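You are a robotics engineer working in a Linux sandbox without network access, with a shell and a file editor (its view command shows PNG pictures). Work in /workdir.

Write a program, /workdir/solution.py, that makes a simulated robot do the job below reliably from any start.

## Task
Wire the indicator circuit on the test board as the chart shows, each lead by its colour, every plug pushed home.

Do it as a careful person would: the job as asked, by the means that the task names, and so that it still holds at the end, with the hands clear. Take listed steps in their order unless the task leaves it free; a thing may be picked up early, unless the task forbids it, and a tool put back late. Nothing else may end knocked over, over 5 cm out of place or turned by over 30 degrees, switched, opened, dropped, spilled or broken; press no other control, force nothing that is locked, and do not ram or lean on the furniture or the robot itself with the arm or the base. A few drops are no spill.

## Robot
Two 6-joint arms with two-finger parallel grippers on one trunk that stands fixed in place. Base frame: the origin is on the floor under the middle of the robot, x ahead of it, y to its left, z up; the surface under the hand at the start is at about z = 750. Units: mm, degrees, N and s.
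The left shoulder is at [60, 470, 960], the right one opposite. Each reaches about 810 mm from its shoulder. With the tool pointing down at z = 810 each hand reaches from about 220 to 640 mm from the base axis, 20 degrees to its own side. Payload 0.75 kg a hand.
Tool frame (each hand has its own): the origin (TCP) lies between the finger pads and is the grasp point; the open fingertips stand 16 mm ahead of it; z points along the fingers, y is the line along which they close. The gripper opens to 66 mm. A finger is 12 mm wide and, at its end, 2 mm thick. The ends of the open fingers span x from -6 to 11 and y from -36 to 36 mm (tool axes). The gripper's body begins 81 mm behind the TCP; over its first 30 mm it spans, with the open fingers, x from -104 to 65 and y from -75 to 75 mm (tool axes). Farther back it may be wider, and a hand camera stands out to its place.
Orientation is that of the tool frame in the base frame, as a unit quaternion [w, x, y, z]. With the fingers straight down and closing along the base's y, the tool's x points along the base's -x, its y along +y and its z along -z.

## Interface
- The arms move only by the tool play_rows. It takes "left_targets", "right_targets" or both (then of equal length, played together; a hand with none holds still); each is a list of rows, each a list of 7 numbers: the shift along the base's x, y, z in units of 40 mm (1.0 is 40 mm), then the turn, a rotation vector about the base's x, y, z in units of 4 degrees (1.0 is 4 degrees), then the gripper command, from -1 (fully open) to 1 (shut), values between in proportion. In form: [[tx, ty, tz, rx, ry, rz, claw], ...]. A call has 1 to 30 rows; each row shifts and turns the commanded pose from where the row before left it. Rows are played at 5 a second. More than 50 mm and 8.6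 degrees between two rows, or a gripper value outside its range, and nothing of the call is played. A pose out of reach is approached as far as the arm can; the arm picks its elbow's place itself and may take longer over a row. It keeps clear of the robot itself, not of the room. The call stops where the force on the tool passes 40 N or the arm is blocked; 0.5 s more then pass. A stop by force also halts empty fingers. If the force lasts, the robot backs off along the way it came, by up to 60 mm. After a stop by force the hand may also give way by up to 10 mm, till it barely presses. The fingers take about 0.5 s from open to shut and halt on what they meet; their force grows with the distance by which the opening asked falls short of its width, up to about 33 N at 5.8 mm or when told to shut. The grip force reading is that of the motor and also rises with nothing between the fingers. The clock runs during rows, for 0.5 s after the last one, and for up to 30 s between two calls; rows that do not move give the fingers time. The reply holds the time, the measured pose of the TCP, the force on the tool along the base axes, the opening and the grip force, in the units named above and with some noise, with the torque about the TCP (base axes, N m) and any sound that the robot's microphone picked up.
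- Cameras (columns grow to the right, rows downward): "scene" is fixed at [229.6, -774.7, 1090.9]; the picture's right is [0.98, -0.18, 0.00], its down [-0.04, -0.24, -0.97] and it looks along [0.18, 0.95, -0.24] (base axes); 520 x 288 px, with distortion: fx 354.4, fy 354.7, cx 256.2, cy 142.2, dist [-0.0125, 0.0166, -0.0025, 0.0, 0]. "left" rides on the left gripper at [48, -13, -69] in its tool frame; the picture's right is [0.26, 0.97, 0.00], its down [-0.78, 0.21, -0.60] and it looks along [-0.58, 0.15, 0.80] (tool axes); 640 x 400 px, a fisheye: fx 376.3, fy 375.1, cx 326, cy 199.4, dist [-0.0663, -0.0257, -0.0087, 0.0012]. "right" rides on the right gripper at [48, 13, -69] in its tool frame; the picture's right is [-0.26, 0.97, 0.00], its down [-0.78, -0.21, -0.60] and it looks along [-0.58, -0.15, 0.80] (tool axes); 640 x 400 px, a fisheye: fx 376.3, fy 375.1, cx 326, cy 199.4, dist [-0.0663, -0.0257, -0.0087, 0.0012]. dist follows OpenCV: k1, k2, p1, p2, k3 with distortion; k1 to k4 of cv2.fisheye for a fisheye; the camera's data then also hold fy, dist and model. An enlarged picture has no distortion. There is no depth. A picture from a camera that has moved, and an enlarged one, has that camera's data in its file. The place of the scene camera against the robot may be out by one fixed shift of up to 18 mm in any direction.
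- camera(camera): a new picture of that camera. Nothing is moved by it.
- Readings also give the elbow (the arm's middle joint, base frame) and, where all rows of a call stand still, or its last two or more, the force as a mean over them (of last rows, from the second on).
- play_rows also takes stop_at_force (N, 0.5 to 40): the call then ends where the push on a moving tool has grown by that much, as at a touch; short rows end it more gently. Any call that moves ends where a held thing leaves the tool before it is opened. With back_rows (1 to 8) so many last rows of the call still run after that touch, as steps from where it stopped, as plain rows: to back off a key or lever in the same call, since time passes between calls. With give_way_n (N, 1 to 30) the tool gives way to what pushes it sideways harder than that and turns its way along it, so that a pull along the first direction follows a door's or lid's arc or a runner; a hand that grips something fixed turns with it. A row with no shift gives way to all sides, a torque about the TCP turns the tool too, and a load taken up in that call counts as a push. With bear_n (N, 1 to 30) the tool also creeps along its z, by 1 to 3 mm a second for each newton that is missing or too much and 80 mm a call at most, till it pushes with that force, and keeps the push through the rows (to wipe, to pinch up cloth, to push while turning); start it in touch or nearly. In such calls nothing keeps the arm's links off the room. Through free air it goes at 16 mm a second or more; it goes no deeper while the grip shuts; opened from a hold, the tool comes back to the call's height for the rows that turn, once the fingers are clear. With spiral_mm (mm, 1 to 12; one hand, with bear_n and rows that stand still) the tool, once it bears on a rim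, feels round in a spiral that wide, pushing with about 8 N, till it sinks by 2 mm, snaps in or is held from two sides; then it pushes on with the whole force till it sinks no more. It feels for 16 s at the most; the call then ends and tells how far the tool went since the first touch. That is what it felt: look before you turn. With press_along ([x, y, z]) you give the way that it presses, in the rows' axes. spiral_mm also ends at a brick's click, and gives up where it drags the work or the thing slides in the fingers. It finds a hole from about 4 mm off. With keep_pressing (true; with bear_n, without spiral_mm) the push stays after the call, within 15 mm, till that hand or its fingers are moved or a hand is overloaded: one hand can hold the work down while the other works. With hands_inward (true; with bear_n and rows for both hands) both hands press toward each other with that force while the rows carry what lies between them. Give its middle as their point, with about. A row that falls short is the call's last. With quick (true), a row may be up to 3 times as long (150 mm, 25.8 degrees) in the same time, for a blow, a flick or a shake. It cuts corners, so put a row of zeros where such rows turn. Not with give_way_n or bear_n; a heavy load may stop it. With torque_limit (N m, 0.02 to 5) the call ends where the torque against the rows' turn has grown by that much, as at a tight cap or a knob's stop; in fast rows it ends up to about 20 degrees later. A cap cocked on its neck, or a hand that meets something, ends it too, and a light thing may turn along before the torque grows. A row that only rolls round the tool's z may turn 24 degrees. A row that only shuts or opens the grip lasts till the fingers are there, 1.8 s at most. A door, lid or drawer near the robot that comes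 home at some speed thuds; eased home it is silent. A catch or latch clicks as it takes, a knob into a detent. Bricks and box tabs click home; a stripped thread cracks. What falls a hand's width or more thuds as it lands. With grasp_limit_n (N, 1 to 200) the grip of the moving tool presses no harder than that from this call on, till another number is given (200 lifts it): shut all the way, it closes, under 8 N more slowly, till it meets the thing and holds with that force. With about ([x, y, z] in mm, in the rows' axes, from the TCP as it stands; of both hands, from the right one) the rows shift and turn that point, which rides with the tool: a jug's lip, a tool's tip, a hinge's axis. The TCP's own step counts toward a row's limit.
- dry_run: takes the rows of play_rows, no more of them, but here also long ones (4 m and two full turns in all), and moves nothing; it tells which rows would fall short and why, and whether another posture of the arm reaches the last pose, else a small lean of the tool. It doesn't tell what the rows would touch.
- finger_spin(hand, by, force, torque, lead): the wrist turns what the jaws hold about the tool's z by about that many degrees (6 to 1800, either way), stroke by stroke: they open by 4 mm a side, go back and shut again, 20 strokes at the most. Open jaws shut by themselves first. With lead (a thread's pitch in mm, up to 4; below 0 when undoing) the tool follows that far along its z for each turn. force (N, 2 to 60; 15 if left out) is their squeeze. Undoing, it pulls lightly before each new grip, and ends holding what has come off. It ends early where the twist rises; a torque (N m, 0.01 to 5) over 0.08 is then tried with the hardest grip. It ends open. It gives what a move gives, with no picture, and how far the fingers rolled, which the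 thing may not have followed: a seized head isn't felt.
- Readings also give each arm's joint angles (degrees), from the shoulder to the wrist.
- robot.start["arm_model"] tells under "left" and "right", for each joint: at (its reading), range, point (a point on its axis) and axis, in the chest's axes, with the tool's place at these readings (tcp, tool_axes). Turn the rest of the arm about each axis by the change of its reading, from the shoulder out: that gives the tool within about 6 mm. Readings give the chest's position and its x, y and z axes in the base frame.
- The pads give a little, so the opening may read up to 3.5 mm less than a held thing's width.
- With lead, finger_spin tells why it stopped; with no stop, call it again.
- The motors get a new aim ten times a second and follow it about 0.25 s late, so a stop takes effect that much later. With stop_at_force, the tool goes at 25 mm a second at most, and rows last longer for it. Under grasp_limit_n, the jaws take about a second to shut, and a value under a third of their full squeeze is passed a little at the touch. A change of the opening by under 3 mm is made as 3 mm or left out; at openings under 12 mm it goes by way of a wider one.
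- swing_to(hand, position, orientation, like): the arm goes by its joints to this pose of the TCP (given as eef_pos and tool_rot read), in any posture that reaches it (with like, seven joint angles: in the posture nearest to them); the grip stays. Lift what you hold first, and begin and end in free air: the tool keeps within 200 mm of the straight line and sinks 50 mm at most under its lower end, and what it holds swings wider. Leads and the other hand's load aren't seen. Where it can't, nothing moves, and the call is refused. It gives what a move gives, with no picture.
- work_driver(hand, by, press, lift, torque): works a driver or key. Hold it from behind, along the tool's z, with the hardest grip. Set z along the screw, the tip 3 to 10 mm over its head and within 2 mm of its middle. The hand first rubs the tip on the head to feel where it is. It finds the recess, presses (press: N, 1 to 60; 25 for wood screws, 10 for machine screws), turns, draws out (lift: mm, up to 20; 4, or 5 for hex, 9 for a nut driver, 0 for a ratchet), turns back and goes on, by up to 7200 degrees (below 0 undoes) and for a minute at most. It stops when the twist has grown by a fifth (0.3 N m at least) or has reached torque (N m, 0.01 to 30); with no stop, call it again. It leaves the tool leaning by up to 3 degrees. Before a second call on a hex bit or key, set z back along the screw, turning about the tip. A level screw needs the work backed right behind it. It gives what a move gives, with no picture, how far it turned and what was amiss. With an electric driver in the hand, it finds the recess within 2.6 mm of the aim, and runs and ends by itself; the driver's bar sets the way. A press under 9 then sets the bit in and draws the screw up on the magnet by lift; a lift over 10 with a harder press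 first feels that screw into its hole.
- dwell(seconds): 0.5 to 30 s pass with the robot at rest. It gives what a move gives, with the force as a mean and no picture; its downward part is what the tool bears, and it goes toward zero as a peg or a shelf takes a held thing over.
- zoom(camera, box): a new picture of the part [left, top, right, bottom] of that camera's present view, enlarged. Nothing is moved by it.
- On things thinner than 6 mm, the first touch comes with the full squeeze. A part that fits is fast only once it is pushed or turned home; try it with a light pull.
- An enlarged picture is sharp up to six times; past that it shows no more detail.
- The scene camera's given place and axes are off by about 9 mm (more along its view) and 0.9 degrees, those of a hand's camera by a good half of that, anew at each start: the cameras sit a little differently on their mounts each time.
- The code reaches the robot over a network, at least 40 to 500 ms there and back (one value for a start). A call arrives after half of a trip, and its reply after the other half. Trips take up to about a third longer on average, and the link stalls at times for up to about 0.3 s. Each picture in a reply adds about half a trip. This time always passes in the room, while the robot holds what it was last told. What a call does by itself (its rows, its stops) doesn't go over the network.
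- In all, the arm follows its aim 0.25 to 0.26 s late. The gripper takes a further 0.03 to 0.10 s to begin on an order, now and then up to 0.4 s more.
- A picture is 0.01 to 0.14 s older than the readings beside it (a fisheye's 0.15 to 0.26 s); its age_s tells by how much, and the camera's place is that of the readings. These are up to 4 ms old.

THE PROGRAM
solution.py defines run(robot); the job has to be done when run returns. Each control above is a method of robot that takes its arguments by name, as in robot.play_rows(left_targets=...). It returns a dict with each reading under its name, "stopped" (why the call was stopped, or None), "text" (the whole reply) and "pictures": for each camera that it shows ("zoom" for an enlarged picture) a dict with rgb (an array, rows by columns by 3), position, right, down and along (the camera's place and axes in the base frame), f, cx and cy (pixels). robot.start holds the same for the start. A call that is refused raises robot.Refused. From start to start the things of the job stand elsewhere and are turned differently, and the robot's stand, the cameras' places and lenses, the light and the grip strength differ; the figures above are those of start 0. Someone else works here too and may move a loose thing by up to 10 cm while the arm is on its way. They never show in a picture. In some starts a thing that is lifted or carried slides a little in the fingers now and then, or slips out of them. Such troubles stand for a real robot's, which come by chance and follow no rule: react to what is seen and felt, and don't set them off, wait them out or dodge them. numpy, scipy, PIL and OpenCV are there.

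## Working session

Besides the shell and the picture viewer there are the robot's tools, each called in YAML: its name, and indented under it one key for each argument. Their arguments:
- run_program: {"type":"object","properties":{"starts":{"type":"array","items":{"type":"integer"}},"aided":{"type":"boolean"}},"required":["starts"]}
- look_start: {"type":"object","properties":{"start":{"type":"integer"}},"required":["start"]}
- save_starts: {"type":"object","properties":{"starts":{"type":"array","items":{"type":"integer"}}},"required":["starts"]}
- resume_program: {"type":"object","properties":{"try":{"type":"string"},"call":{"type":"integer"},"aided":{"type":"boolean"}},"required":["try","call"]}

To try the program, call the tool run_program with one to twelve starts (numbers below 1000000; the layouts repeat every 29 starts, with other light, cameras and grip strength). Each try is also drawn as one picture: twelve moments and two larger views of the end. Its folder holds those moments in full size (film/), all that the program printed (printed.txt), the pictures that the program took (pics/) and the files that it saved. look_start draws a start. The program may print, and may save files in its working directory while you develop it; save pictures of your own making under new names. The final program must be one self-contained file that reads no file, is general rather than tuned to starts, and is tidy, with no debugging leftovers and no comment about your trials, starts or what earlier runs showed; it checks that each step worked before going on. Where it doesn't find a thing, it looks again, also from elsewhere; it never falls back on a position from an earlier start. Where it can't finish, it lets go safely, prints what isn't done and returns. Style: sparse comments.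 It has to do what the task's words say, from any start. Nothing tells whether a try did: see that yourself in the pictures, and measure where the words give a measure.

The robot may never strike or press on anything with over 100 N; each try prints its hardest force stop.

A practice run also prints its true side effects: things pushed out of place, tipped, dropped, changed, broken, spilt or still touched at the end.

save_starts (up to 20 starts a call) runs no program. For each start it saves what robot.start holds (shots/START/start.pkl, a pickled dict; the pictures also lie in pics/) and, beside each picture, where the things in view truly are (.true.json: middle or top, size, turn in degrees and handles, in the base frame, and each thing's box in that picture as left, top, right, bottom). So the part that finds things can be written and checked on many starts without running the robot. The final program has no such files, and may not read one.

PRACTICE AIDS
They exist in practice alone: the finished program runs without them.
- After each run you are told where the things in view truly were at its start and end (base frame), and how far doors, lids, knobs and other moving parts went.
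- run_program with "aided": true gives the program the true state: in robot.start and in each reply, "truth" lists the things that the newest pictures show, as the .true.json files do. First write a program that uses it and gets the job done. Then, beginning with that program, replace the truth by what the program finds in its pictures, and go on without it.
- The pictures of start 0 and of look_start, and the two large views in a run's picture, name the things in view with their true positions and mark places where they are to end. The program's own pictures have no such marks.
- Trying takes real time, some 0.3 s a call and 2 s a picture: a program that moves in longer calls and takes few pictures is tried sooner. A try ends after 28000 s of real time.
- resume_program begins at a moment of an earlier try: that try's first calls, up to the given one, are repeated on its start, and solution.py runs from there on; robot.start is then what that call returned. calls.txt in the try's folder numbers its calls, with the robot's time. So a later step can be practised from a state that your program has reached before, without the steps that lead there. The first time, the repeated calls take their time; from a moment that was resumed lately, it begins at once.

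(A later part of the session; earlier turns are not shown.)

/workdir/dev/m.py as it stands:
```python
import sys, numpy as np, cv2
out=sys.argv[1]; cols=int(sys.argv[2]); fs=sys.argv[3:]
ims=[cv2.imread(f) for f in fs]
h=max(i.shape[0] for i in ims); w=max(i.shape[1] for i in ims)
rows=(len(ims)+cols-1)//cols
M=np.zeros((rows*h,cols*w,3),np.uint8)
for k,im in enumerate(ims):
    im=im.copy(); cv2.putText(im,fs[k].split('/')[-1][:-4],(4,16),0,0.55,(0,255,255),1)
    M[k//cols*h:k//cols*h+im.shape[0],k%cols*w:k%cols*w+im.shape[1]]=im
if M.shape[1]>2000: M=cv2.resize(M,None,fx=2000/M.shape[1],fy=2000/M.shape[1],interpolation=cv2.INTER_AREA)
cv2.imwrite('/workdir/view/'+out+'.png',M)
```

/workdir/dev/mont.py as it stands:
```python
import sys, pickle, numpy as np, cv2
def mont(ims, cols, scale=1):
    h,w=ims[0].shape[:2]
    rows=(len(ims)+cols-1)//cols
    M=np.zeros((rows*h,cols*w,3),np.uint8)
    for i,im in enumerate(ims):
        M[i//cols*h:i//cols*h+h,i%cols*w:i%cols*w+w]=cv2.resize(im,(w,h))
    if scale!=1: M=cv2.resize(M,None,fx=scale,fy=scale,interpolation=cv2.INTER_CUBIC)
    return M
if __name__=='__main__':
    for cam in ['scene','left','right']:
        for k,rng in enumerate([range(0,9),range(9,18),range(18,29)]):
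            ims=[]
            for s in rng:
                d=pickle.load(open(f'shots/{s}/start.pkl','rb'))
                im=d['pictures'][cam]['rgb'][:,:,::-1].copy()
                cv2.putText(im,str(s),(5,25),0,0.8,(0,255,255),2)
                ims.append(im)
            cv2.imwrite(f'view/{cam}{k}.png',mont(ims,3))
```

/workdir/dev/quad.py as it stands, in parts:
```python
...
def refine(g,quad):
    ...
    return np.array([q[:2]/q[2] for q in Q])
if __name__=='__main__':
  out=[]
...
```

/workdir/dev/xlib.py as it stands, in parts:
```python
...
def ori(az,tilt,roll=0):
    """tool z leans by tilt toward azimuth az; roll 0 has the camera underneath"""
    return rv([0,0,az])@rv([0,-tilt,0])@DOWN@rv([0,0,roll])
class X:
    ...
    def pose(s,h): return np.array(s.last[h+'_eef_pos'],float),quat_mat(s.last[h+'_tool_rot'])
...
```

View /workdir/view/a.png

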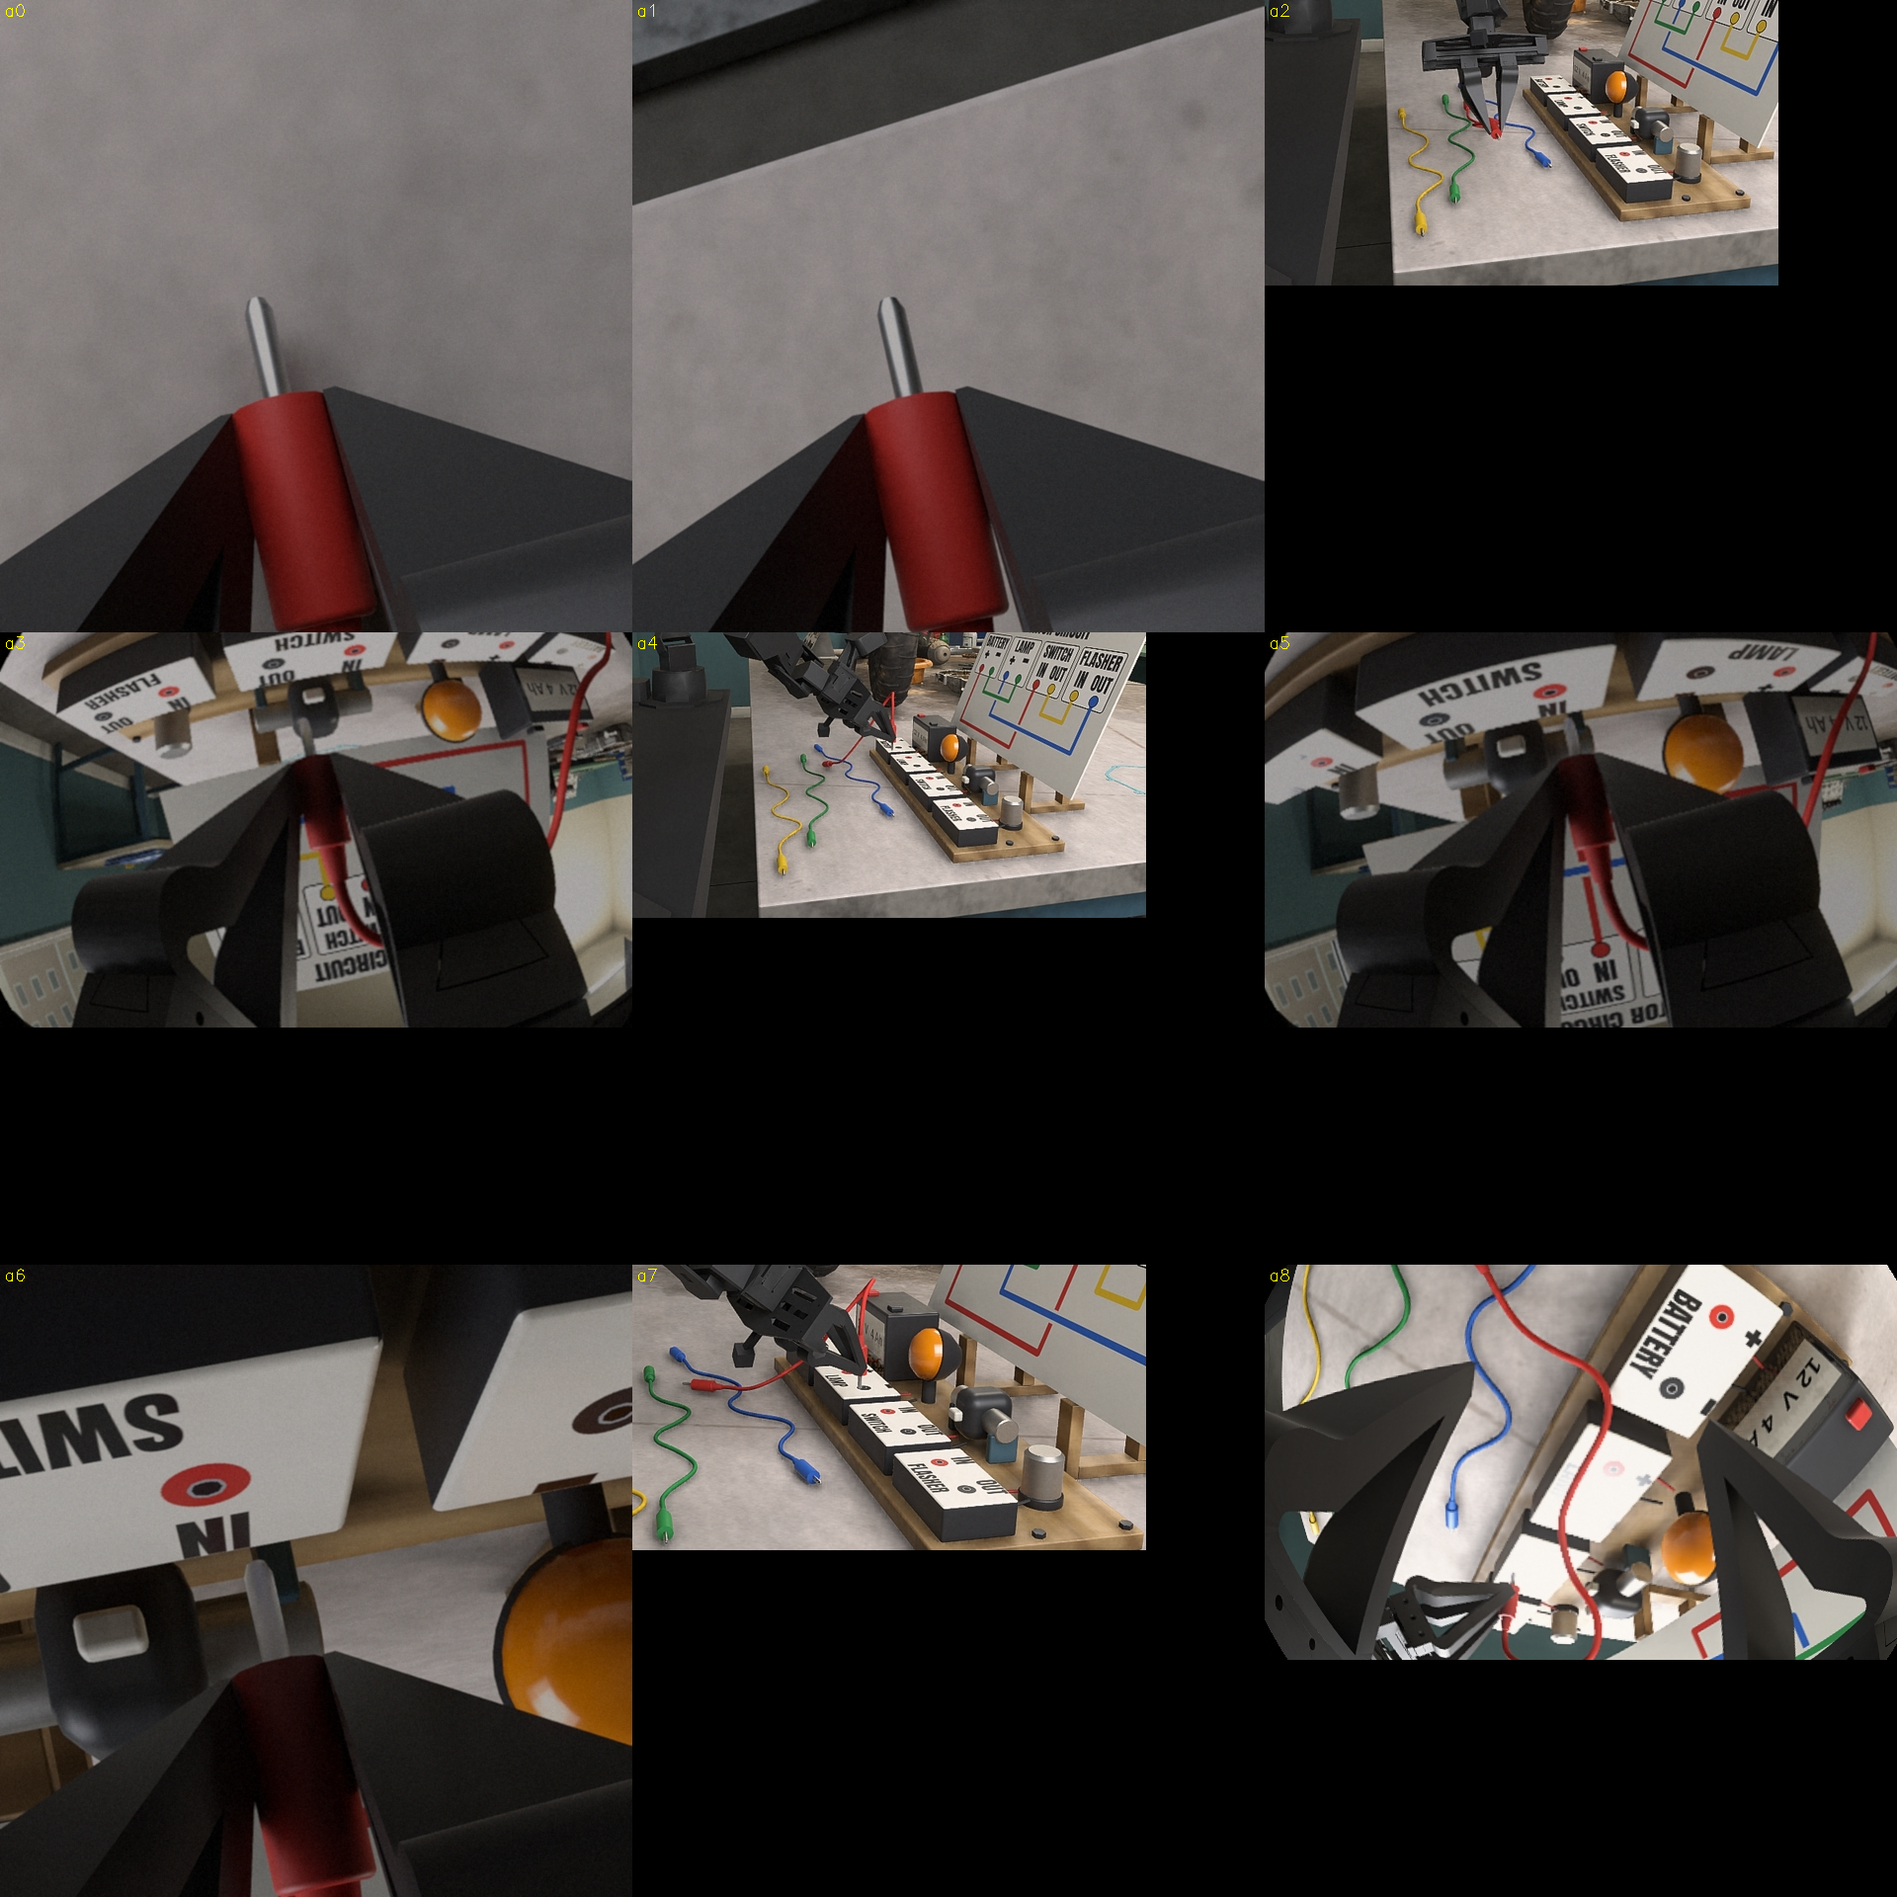

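```bash
mkdir -p /workdir/src; cd /workdir
cat > src/a_geom.py <<'E'
import numpy as np
import cv2
from scipy.spatial.transform import Rotation

UP = np.array([0.0, 0.0, 1.0])
TABLE = 750.0


# ---------------------------------------------------------------- geometry

def unit(v):
    v = np.asarray(v, float)
    return v / np.maximum(np.linalg.norm(v, axis=-1, keepdims=True), 1e-12)


def turn(vector):
    return Rotation.from_rotvec(vector, degrees=True).as_matrix()


def turn_of(R):
    return Rotation.from_matrix(R).as_rotvec(degrees=True)


def rot_z(angle):
    c, s = np.cos(np.radians(angle)), np.sin(np.radians(angle))
    return np.array([[c, -s, 0], [s, c, 0], [0, 0, 1.0]])


def rot_y(angle):
    c, s = np.cos(np.radians(angle)), np.sin(np.radians(angle))
    return np.array([[c, 0, s], [0, 1.0, 0], [-s, 0, c]])


def frame(R=None, p=None):
    T = np.eye(4)
    if R is not None:
        T[:3, :3] = R
    if p is not None:
        T[:3, 3] = p
    return T


def inverse(T):
    return frame(T[:3, :3].T, -T[:3, :3].T @ T[:3, 3])


def apply(T, points):
    return np.asarray(points, float) @ T[:3, :3].T + T[:3, 3]


def shifted(T, by):
    return frame(T[:3, :3], T[:3, 3] + by)


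def heading(v):
    return float(np.degrees(np.arctan2(v[1], v[0])))


def angle_between(a, b):
    return float(np.degrees(np.arccos(np.clip(unit(a) @ unit(b), -1, 1))))


def wrap(angle):
    return (angle + 180.0) % 360.0 - 180.0


def aligning(a, b):
    """The least rotation that takes direction a to direction b."""
    return turn(unit(np.cross(a, b)) * angle_between(a, b))


def attitude(azimuth, lean, roll=0.0):
    """Tool orientation leaning from straight down toward an azimuth; roll 0 has the camera underneath."""
    return rot_z(azimuth) @ rot_y(180.0 - lean) @ rot_z(roll)


# ---------------------------------------------------------------- pictures

class View:
    """A picture with its lens; pose is the camera's frame as the robot reads it."""

    def __init__(self, picture):
        self.rgb = np.asarray(picture["rgb"])
        u, _, vt = np.linalg.svd(np.array([picture["right"], picture["down"], picture["along"]], float).T)
        self.pose = frame(u @ vt, picture["position"])
        self.focal = np.array([picture["f"], picture.get("fy", picture["f"])], float)
        self.centre = np.array([picture["cx"], picture["cy"]], float)
        self.model = picture.get("model")
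        self.dist = np.array(picture.get("dist", np.zeros(5)), float)
        self.size = np.array(self.rgb.shape[1::-1])

    def project(self, points):
        x, y, z = np.moveaxis(np.asarray(points, float), -1, 0)
        k = self.dist
        if self.model == "fisheye":
            r = np.maximum(np.hypot(x, y), 1e-9)
            t = np.arctan2(r, z)
            s = np.minimum(t, 1.15) ** 2
            gain = t * (1 + s * (k[0] + s * (k[1] + s * (k[2] + s * k[3])))) / r
            u, v = x * gain, y * gain
        else:
            u, v = x / np.maximum(z, 1e-3), y / np.maximum(z, 1e-3)
            if self.model is not None:
                s = np.minimum(u * u + v * v, 2.0)
                gain = 1 + s * (k[0] + s * (k[1] + s * k[4]))
                u, v = (u * gain + 2 * k[2] * u * v + k[3] * (s + 2 * u * u),
                        v * gain + k[2] * (s + 2 * v * v) + 2 * k[3] * u * v)
        return np.stack([u, v], -1) * self.focal + self.centre

    def rays(self, pixels):
        d = (np.asarray(pixels, float) - self.centre) / self.focal
        if self.model != "fisheye":
            return unit(np.concatenate([d, np.ones_like(d[..., :1])], -1))
        bent = np.maximum(np.linalg.norm(d, axis=-1, keepdims=True), 1e-9)
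        t, k = bent, self.dist
        for _ in range(12):
            s = np.minimum(t, 1.15) ** 2
            t = bent / (1 + s * (k[0] + s * (k[1] + s * (k[2] + s * k[3]))))
        return np.concatenate([d / bent * np.sin(t), np.cos(t)], -1)

    def inside(self, pixels, margin=2.0):
        return np.all((pixels >= margin) & (pixels <= self.size - 1 - margin), -1)


def sample(image, pixels):
    grid = np.ascontiguousarray(pixels, np.float32).reshape(-1, pixels.shape[-2], 2)
    values = cv2.remap(image, grid, None, cv2.INTER_LINEAR, borderMode=cv2.BORDER_REPLICATE)
    return values.reshape(pixels.shape[:-1] + image.shape[2:])


def blur(image, sigma):
    return cv2.GaussianBlur(np.asarray(image, np.float32), (0, 0), sigma)
E
cat > dev/util.py <<'E'
import sys, json, glob, pickle, os
sys.path.insert(0,'/workdir/src'); sys.path.insert(0,'/workdir/dev')
import numpy as np, cv2
np.set_printoptions(precision=2, suppress=True, linewidth=170)
from mont import mont
def loadpic(path):
    if path.endswith('.pkl'): return pickle.load(open(path,'rb'))
    d=json.load(open(path[:-4]+'.json')); d['rgb']=cv2.imread(path)[:,:,::-1].copy(); return d
def draw(im,px,col=(0,255,0),s=1):
    for p in np.asarray(px).reshape(-1,2):
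        if np.all(np.abs(p)<5000): cv2.circle(im,tuple(np.int32(np.round(((p+.5)*s-.5)*16))),12,col,-1,cv2.LINE_AA,4)
def big(rgb,s=1): return cv2.resize(np.ascontiguousarray(rgb[:,:,::-1]),None,fx=s,fy=s,interpolation=cv2.INTER_CUBIC)
E
python3 - <<'E'
import sys; sys.path.insert(0,'dev')
from util import *; from a_geom import *
from quad import refine
out=[]
for n,q in [('rz2',[[136,366],[470,295],[508,478],[197,535]]),('lz3',[[216,286],[562,361],[495,525],[170,467]])]:
    p=loadpic(f'runs/006_start0/{n}.pkl'); g=p['rgb'].min(2).astype(float)
    q=refine(g,refine(g,np.array(q,float)))
    H=cv2.getPerspectiveTransform(np.float32(q),np.float32([[40,40],[920,40],[920,576],[40,576]]))
    w=cv2.warpPerspective(p['rgb'][:,:,::-1],H,(960,616),flags=cv2.INTER_CUBIC); out.append(w)
    m=(w.min(2)<0.6*np.median(w.min(2))).astype(np.uint8)
    for c in cv2.findContours(m,cv2.RETR_LIST,cv2.CHAIN_APPROX_NONE)[0]:
        if len(c)>50:
            e=cv2.fitEllipse(c)
            if abs(e[1][0]/e[1][1]-1)<.08 and e[1][0]<200: print(n,(np.array(e[0])-[480,308])/10,np.array(e[1])/10)
p=loadpic('runs/007_start0/a1.pkl'); print(p['f'],p['cx'],p['cy'])
out.append(cv2.resize(big(p['rgb'][330:640,200:510]),(616,616),interpolation=cv2.INTER_CUBIC))
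p=loadpic('runs/004_start0/a7.pkl'); out.append(cv2.resize(big(p['rgb'][190:350,40:290]),(960,616),interpolation=cv2.INTER_CUBIC))
out[2]=np.pad(out[2],((0,0),(0,344),(0,0)))
cv2.imwrite('view/a.png',mont(out,2,.75))
E
```

```text
rz2 [-22.42   0.78] [4.13 4.24]
rz2 [22.14  0.68] [4.17 4.29]
rz2 [-22.45   0.76] [5.53 5.62]
rz2 [22.12  0.66] [5.42 5.51]
rz2 [-22.3    0.54] [12.37 12.48]
rz2 [22.16  0.45] [12.33 12.51]
lz3 [23.09 21.38] [9.15 9.24]
lz3 [23.21  0.94] [4.13 4.28]
lz3 [-21.69   0.95] [4.17 4.32]
lz3 [23.22  0.91] [5.55 5.64]
lz3 [-21.72   0.92] [5.5  5.64]
lz3 [23.02  0.68] [12.54 12.6 ]
lz3 [-21.79   0.66] [12.6  12.65]
919.5 307.1 585.6
```

View /workdir/view/a.png

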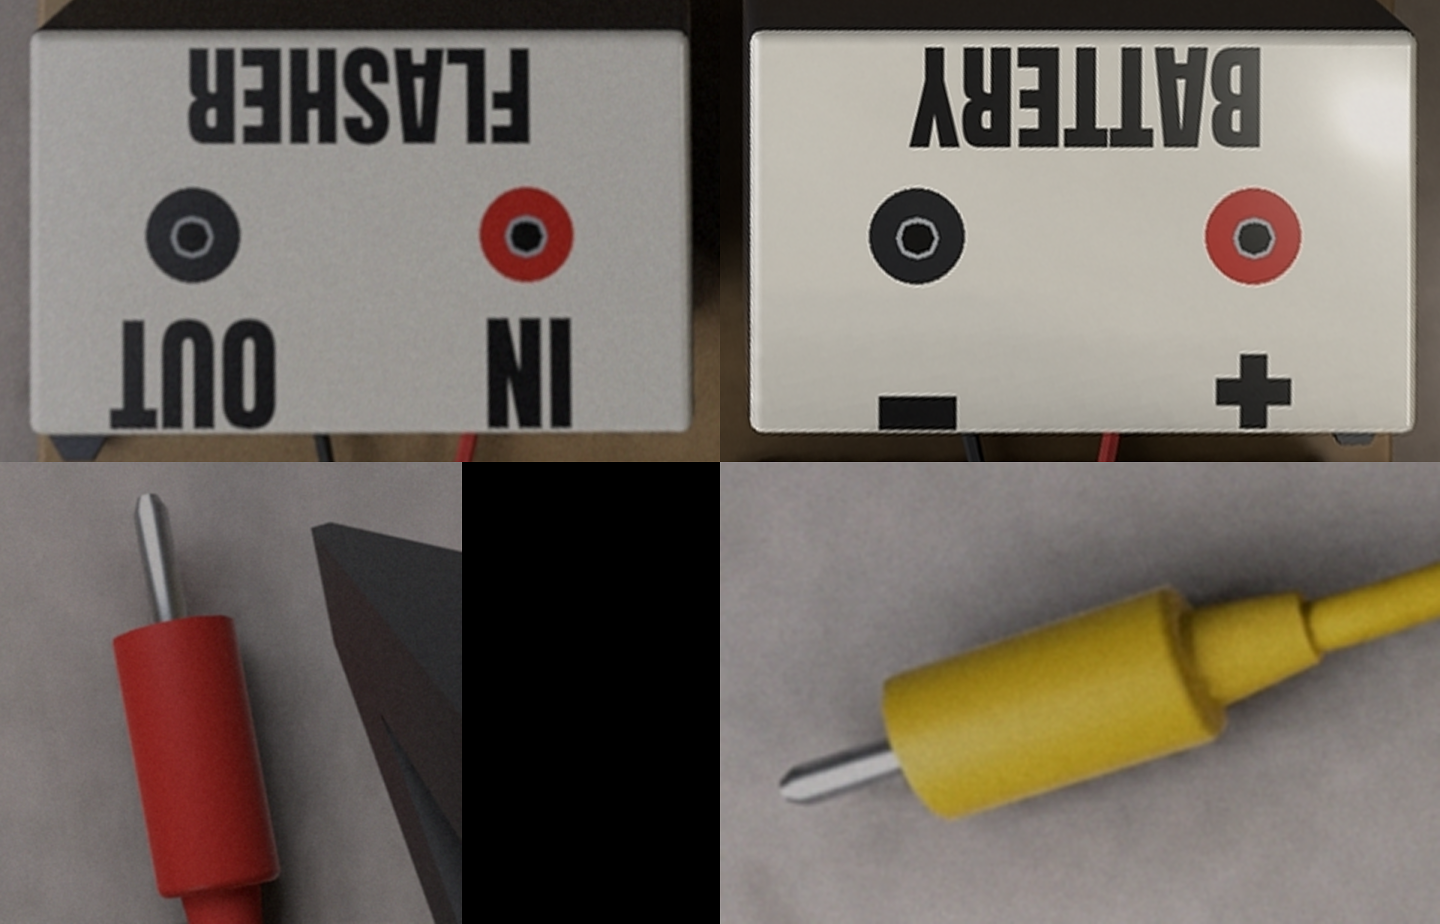

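```bash
cd /workdir; cat > src/b_fit.py <<'E'
from a_geom import *


# ---------------------------------------------------------------- outline fitting

def outline_in(view, points, tangents, outward):
    """Pixels and outward picture normals of an outline given in the camera's frame."""
    px, ahead, out = view.project(np.stack([points, points + 0.05 * tangents, points + 0.05 * outward]))
    normal = unit((ahead - px)[:, ::-1] * [1, -1])
    normal *= np.where(np.sum(normal * (out - px), 1) < 0, -1.0, 1.0)[:, None]
    return px, normal


def find_edges(image, px, normal, reach, signed):
    """Offset along each normal of the likeliest edge (brighter inside where signed), and its strength."""
    step = 0.5 if reach < 10 else 1.0
    span = 2 if reach < 20 else 3
    count = int(np.ceil(reach / step)) + 1
    s = np.arange(-count - span, count + span + 1) * step
    grid = px[:, None] + s[None, :, None] * normal[:, None]
    side = normal[:, None, ::-1] * [1, -1]
    profile = (sample(image, grid - side) + sample(image, grid) + sample(image, grid + side)) / 3
    drop = profile[:, :-2 * span] - profile[:, 2 * span:]
    if drop.ndim == 3:
        drop = np.linalg.norm(drop, axis=2)
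    elif not signed:
        drop = np.abs(drop)
    s = s[span:-span]
    left, mid, right = drop[:, :-2], drop[:, 1:-1], drop[:, 2:]
    merit = np.where((mid >= left) & (mid > right), mid * np.exp(-0.7 * (s[1:-1] / reach) ** 2), 0.0)
    best = merit.argmax(1)
    rows = np.arange(len(px))
    a, b, c = left[rows, best], mid[rows, best], right[rows, best]
    offset = s[1:-1][best] + step * np.clip(0.5 * (a - c) / np.minimum(a - 2 * b + c, -1e-6), -0.5, 0.5)
    return offset, np.where(merit[rows, best] > 0, b, 0.0)


class Trace:
    """One outline to be matched in one picture; shape(x) gives points, tangents, outward directions, weights."""

    def __init__(self, view, image, shape, contrast, signed=True, scale=1.0, hidden=None):
        self.view, self.image, self.shape = view, image, shape
        self.contrast, self.signed, self.scale, self.hidden = contrast, signed, scale, hidden

    def measure(self, x, reach):
        points, tangents, outward, weight = self.shape(x)
        self.px, self.normal = outline_in(self.view, points, tangents, outward)
        self.seen = weight * (self.view.inside(self.px, 3) & (points[:, 2] > 5))
        if self.hidden is not None:
            self.seen = self.seen * (sample(self.hidden, self.px[None])[0] < 0.5)
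        self.offset, strength = find_edges(self.image, self.px, self.normal, max(reach * self.scale, 1.5), self.signed)
        self.weight = self.seen * np.clip(1.5 * strength / self.contrast - 0.5, 0, 1)

    def moved(self, x):
        return np.sum((self.view.project(self.shape(x)[0]) - self.px) * self.normal, 1)

    def matched(self, tolerance=1.2):
        return self.weight * (np.abs(self.offset) < tolerance * max(self.scale, 1.0))

    def share(self, tolerance=1.2):
        return float(self.matched(tolerance).sum() / max(self.seen.sum(), 1e-6))


def fit(traces, x, spread, reaches, prior=None):
    """Robust least squares of outlines on picture edges; x is held to the prior within spread."""
    x = np.array(x, float)
    prior = x.copy() if prior is None else np.asarray(prior, float)
    stiffness = np.diag(1.0 / np.square(spread))
    information = stiffness
    for reach in reaches:
        for trace in traces:
            trace.measure(x, reach)
        J = np.concatenate([np.stack([t.moved(x + 0.02 * e) for e in np.eye(len(x))], 1) / (0.02 * t.scale)
                            for t in traces])
        offset = np.concatenate([t.offset / t.scale for t in traces])
        weight = np.concatenate([t.weight for t in traces])
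        change = np.zeros(len(x))
        for tolerance in np.maximum(reach * np.array([0.6, 0.4, 0.25, 0.18, 0.18]), 0.3):
            w = weight / (1 + ((offset - J @ change) / tolerance) ** 2) ** 2 / (1.5 * tolerance) ** 2
            information = J.T @ (J * w[:, None]) + stiffness
            change = np.linalg.solve(information, J.T @ (w * offset) + stiffness @ (prior - x))
        x += change
    for trace in traces:
        trace.measure(x, 2.0)
    return x, information


def nudged(T, x, about=(0.0, 0.0, 0.0)):
    """Frame T shifted by x[:3] and turned by x[3:6] about one of its own points."""
    pivot = apply(T, about)
    R = turn(x[3:6])
    return frame(R @ T[:3, :3], R @ (T[:3, 3] - pivot) + pivot + x[:3])
E
cat > dev/calib_board.py <<'E'
from util import *; from b_fit import *
def board_shape(T,g,detail=True):
    W,D,P,S,r,th,ox=g
    eye=inverse(T)[:3,3]; pts=[];tan=[];out=[]
    for m in (1.5,.5,-.5,-1.5):
        c=np.array([ox,m*P,0])
        for n,half,other,k in (((1,0,0),D/2,W/2,22),((-1,0,0),D/2,W/2,22),((0,1,0),W/2,D/2,14),((0,-1,0),W/2,D/2,14)):
            n=np.array(n,float); t=np.cross(UP,n); q=c+n*half+np.linspace(-1,1,k)[:,None]*(other-3)*t
            if (eye-q[0])@n>0: q=q-th*UP
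            pts.append(q); tan.append(np.tile(t,(k,1))); out.append(np.tile(n,(k,1)))
        for s in (.5,-.5):
            a=np.linspace(0,2*np.pi,20,endpoint=False); n=np.stack([np.cos(a),np.sin(a),0*a],1)
            pts.append([0,m*P+s*S,0]+r*n); tan.append(np.cross(UP,n)); out.append(-n)
    pts,tan,out=map(np.concatenate,(pts,tan,out))
    return apply(T,pts),tan@T[:3,:3].T,out@T[:3,:3].T,np.ones(len(pts))
if __name__=='__main__':
    g0=np.array([87.5,52.6,108,44,6.15,1,0])
    names=[f'{h}{z}{i}' for h in 'rl' for i in (0,1,2,3,4,5,6) for z in ('','z')]
    V={n:View(loadpic(f'runs/006_start0/{n}.pkl')) for n in names}
    T0={}; ims=[]
    for n in names:
        v=V[n]; img=blur(v.rgb.min(2),0.7); v.img=img
        if 'z' not in n:
            best=None
            for dx in (-10,0,10):
              for dy in (-10,0,10):
                B=frame(None,[503+dx,(-42 if n[0]=='r' else -28)+dy,787]); T=inverse(v.pose)@B
                T=frame(v.pose[:3,:3].T@turn([-.7,2.8,-.5])@v.pose[:3,:3])@T@frame(None,[10*(v.pose[2,3]-787)/200,2,-0])
                tr=Trace(v,img,lambda x:board_shape(nudged(T,x),g0),20)
                x,_=fit([tr],np.zeros(6),[15,15,15,3,3,3],[16,12,8,6,4,3,2,2])
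                if best is None or tr.matched().sum()>best[0]: best=(tr.matched().sum(),nudged(T,x))
            T0[n]=best[1]; Tb=best[1]; print(n,round(best[0]),(v.pose@Tb)[:3,3],turn_of((v.pose@Tb)[:3,:3]))
        else: T0[n]=T0[n.replace('z','')]
    pickle.dump(T0,open('dev/T0.pkl','wb'))
    ims=[]
    for n in ['r1','r4','r5','l1','l4','l5']:
        v=V[n]; im=big(v.rgb); draw(im,v.project(board_shape(T0[n],g0)[0])); ims.append(im)
    cv2.imwrite('view/a.png',mont(ims,3))
E
cd /workdir; python3 dev/calib_board.py
```

```text
r0 156 [514.95 -43.8  787.68] [-2.86  0.99 -1.69]
r1 91 [515.42 -44.72 782.1 ] [ 1.31  1.98 -0.95]
r2 129 [512.85 -39.61 795.26] [-0.98  1.7  -0.09]
r3 137 [517.61 -38.6  788.2 ] [-0.97 -2.4   0.06]
r4 62 [495.16 -36.34 787.5 ] [-1.08  5.34 -0.22]
r5 220 [515.83 -42.64 788.99] [-1.68 -2.59 -0.41]
r6 164 [517.26 -46.59 781.08] [-3.43 -0.78 -2.58]
l0 122 [508.7  -18.14 792.71] [2.68 2.08 1.34]
l1 195 [511.1  -20.34 794.68] [-0.06 -0.83 -0.97]
l2 98 [507.02 -21.93 810.12] [-1.16  3.17 -1.01]
l3 124 [512.51 -21.53 798.42] [-1.13 -1.8  -1.36]
l4 66 [494.15 -18.56 782.76] [-0.32  4.3  -1.18]
l5 230 [505.09 -20.9  797.78] [-0.22 -0.6  -1.27]
l6 124 [496.03 -19.37 800.67] [ 0.11  2.84 -0.65]
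```

View /workdir/view/a.png

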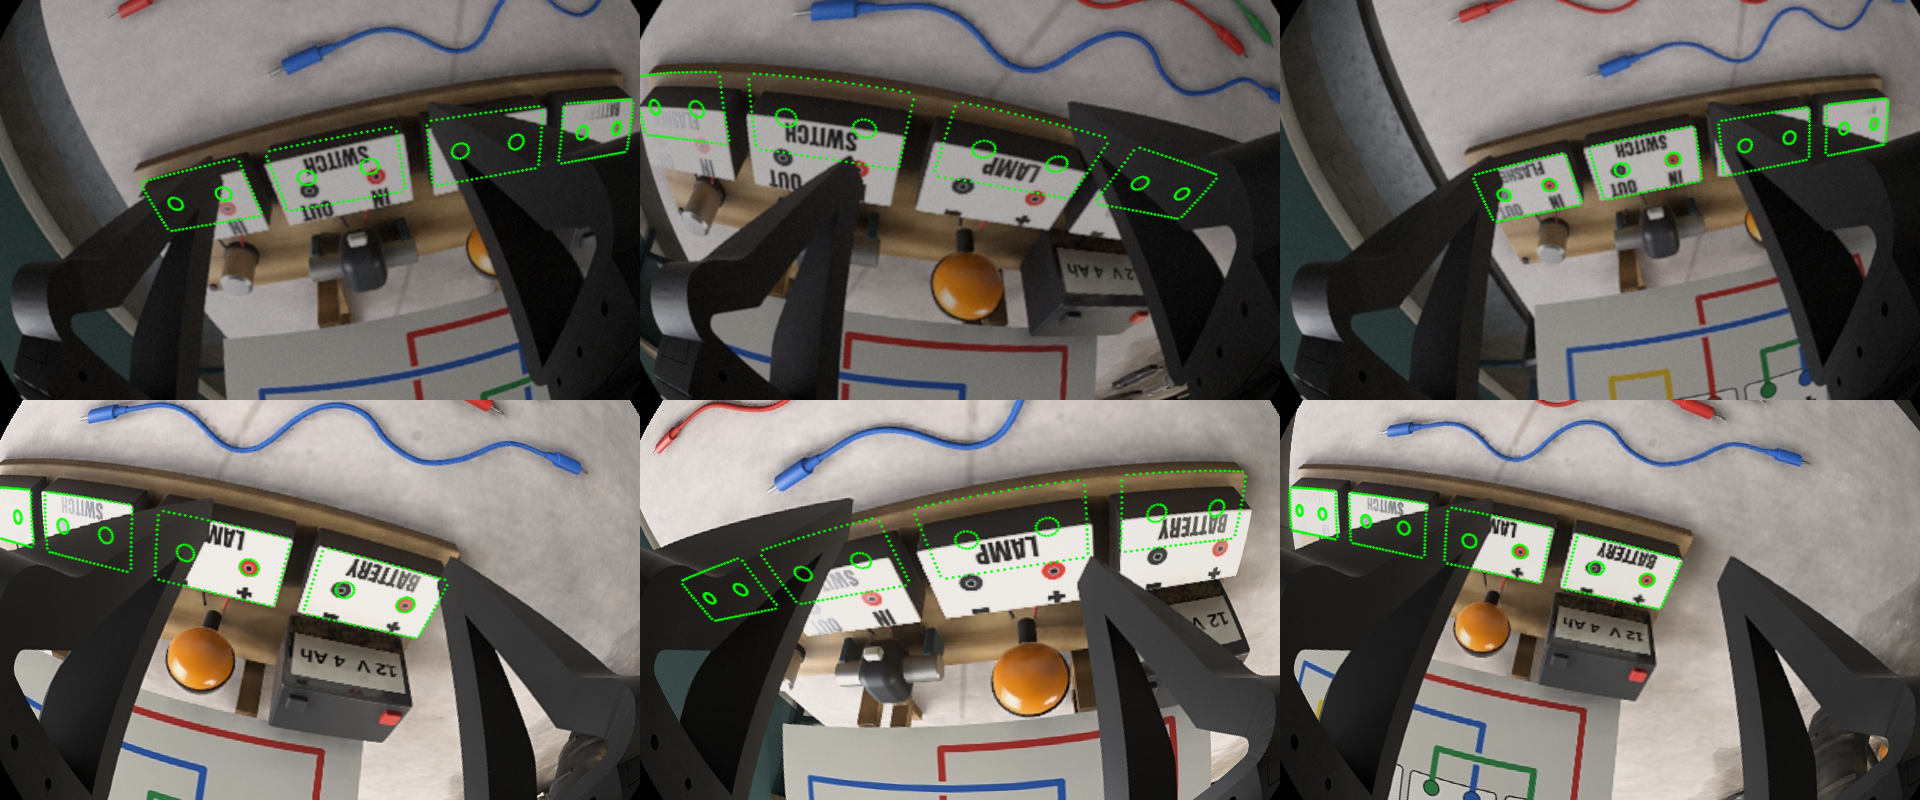

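```bash
cd /workdir; cat > dev/calib_finger.py <<'E'
from util import *; from b_fit import *
def tool_of(st,h):
    q=st[h+'_tool_rot']; return frame(Rotation.from_quat([*q[1:],q[0]]).as_matrix(),st[h+'_eef_pos'])
for h in ('left','right'):
    M=[]
    for s in range(29):
        d=pickle.load(open(f'shots/{s}/start.pkl','rb')); M.append(inverse(tool_of(d,h))@View(d['pictures'][h]).pose)
    M=np.array(M); print(h,M.mean(0)[:3].round(4).tolist(),M.std(0)[:3].max(0))
    if h=='right': C=M.mean(0)
def tri(obs,side):
    A=np.zeros((3,3)); b=np.zeros(3)
    for f,px in obs:
        p=loadpic(f); v=View(p); w=p['state']['right_gripper_width']; d=C[:3,:3]@v.rays(np.array(px,float)); o=C[:3,3]-[0,side*w/2,0]
        Q=np.eye(3)-np.outer(d,d); A+=Q; b+=Q@o
    return np.linalg.solve(A,b)
a8,a9,a0='runs/004_start0/a8.pkl','runs/004_start0/a9.pkl','runs/004_start0/a0.pkl'
print('bump in',tri([(a8,(310,210)),(a9,(435,190))],1),'out',tri([(a8,(465,170)),(a9,(585,147))],1))
print('bump L',tri([(a8,(220,230)),(a9,(125,252)),(a0,(55,263))],-1),tri([(a8,(110,245)),(a9,(55,260)),(a0,(18,270))],-1))
z1,z2,z3='runs/007_start0/a1.pkl','runs/004_start0/a7.pkl','runs/008_start0/a1.pkl'
print('tip in R',tri([(z1,(409,374)),(z2,(506,357)),(z3,(327,394))],1),'out',tri([(z1,(421,371)),(z2,(514,356)),(z3,(339,391))],1))
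print('tip in L',tri([(z1,(158,438)),(z2,(145,448)),(z3,(237,418))],-1),'low',tri([(z1,(185,507)),(z2,(167,491))],-1))
print('low R',tri([(z1,(423,448)),(z2,(512,411))],1))
print('edge L bottom',tri([(a9,(240,399)),(a0,(196,399))],-1),'R',tri([(a9,(468,398)),(a0,(540,385))],1))
E
python3 dev/calib_finger.py
```

```text
left [[0.2567, -0.7755, -0.5768, 47.7992], [0.9665, 0.2062, 0.1528, -12.6182], [0.0004, -0.5967, 0.8025, -68.8063]] [0.   0.   0.   0.32]
right [[-0.2564, -0.7755, -0.5769, 47.8461], [0.9666, -0.2058, -0.1529, 12.6807], [-0.0001, -0.5968, 0.8024, -69.1905]] [0.   0.   0.   0.47]
bump in [ 18.63   2.84 -30.83] out [ 25.09  21.67 -37.8 ]
bump L [ 24.67  -5.3  -38.76] [ 24.78 -23.72 -37.97]
tip in R [ 4.07 -2.14 27.32] out [ 3.86 -0.77 27.67]
tip in L [ 4.51 -1.48 25.62] low [-5.2  -1.59 25.7 ]
low R [-4.66 -2.41 25.23]
edge L bottom [-48.84 -23.36 -27.42] R [-25.39   5.8  -45.26]
```

```bash
cd /workdir; cat > dev/calib_finger2.py <<'E'
from util import *; from b_fit import *
CAM={'left':frame(np.array([[0.2566,-0.7755,-0.5768],[0.9665,0.206,0.1528],[0,-0.5967,0.8025]]),[47.8,-12.65,-69]),
     'right':frame(np.array([[-0.2566,-0.7755,-0.5768],[0.9665,-0.206,-0.1528],[0,-0.5967,0.8025]]),[47.8,12.65,-69])}
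def shape(h,w,off,g):
    ax,ay,bx,by,wid,th,gap=g
    P=[];Tn=[];O=[]
    for s in (1,-1):
        V=np.array([[wid/2+ax,th+ay,16-30],[wid/2,th,16],[wid/2,0,16],[-wid/2,0,16],[-wid/2+bx,by,16-30]])
        V=(V+[0,w/2+gap,0])*[1,s,1]
        for a,b,k,o in ((0,1,16,(1,s,0)),(1,2,1,(0,0,1)),(2,3,6,(0,-s,0)),(3,4,16,(0,-s,0))):
            t=(np.arange(k)+.5)[:,None]/k; P.append(V[a]+t*(V[b]-V[a])); Tn.append(np.tile(unit(V[b]-V[a]),(k,1))); O.append(np.tile(o,(k,1)))
    P,Tn,O=map(np.concatenate,(P,Tn,O)); T=inverse(shifted(CAM[h],off))
    return apply(T,P),Tn@T[:3,:3].T,O@T[:3,:3].T,np.ones(len(P))
if __name__=='__main__':
    fs=['runs/007_start0/a1.pkl','runs/007_start0/a4.pkl','runs/004_start0/a7.pkl','runs/004_start0/a6.pkl','runs/007_start0/a0.pkl']
    tr=[]
    for f in fs:
        p=loadpic(f); v=View(p); w=p['state']['right_gripper_width']
        tr.append(Trace(v,-blur(v.rgb.mean(2),.7),lambda x,w=w:shape('right',w,x[:3],x[3:]),15,scale=v.focal[0]/376))
    x,I=fit(tr,[0,1,-10,9,9,-5,0,9.3,1.5,0],[5,5,5,5,5,5,5,2,1,2],[12,8,6,4,3,2,2,1.5,1.5]); print(x,np.sqrt(np.diag(np.linalg.inv(I))),[round(t.share(.5),2) for t in tr])
    ims=[]
    for t in tr[:3]:
        im=big(t.view.rgb); draw(im,t.px); ims.append(im)
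    cv2.imwrite('view/a.png',mont(ims,3)); g=x[3:]
    for h in CAM:
        X=[]
        for s in range(29):
            d=pickle.load(open(f'shots/{s}/start.pkl','rb')); v=View(d['pictures'][h]); w=d[h+'_gripper_width']
            t=Trace(v,-blur(v.rgb.mean(2),.7),lambda x:shape(h,w,x,g),15); best=(0,)
            for x0 in np.random.default_rng(0).normal(0,5,(12,3)):
                x,_=fit([t],x0,[10,10,10],[20,10,5,3,2])
                if t.share()>best[0]: best=(t.share(),x)
            X.append([best[0],*best[1]])
        X=np.array(X); print(h,X[:,0]); X=X[X[:,0]>.6,1:]; print(len(X),X.mean(0),X.std(0),np.abs(X).max(0),(X@CAM[h][:3,:3]).std(0))
E
python3 dev/calib_finger2.py
```

```text
[  0.8    2.18 -10.69   5.79  14.15 -10.69   3.22  10.12   2.01  -0.23] [0.09 0.03 0.17 0.15 0.33 0.26 0.08 0.12 0.16 0.04] [0.79, 0.81, 0.64, 0.57, 0.87]
left [0.92 0.86 0.46 0.87 0.95 0.96 0.83 0.69 0.95 0.44 0.96 0.89 0.95 0.91 0.89 0.47 0.82 0.74 0.96 0.83 0.97 0.95 0.71 0.71 0.85 0.81 0.81 0.89 0.92]
26 [-3.49  0.53  0.27] [5.36 3.04 4.34] [13.86  6.9  10.34] [3.05 3.73 5.8 ]
right [0.69 0.7  0.77 0.68 0.73 0.56 0.76 0.67 0.66 0.86 0.85 0.82 0.77 0.46 0.88 0.78 0.68 0.77 0.27 0.76 0.87 0.69 0.7  0.57 0.59 0.42 0.95 0.58 0.78]
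22 [-3.85 -0.46 -0.97] [3.81 2.89 5.32] [13.15  6.96 10.56] [2.86 2.56 6.04]
```

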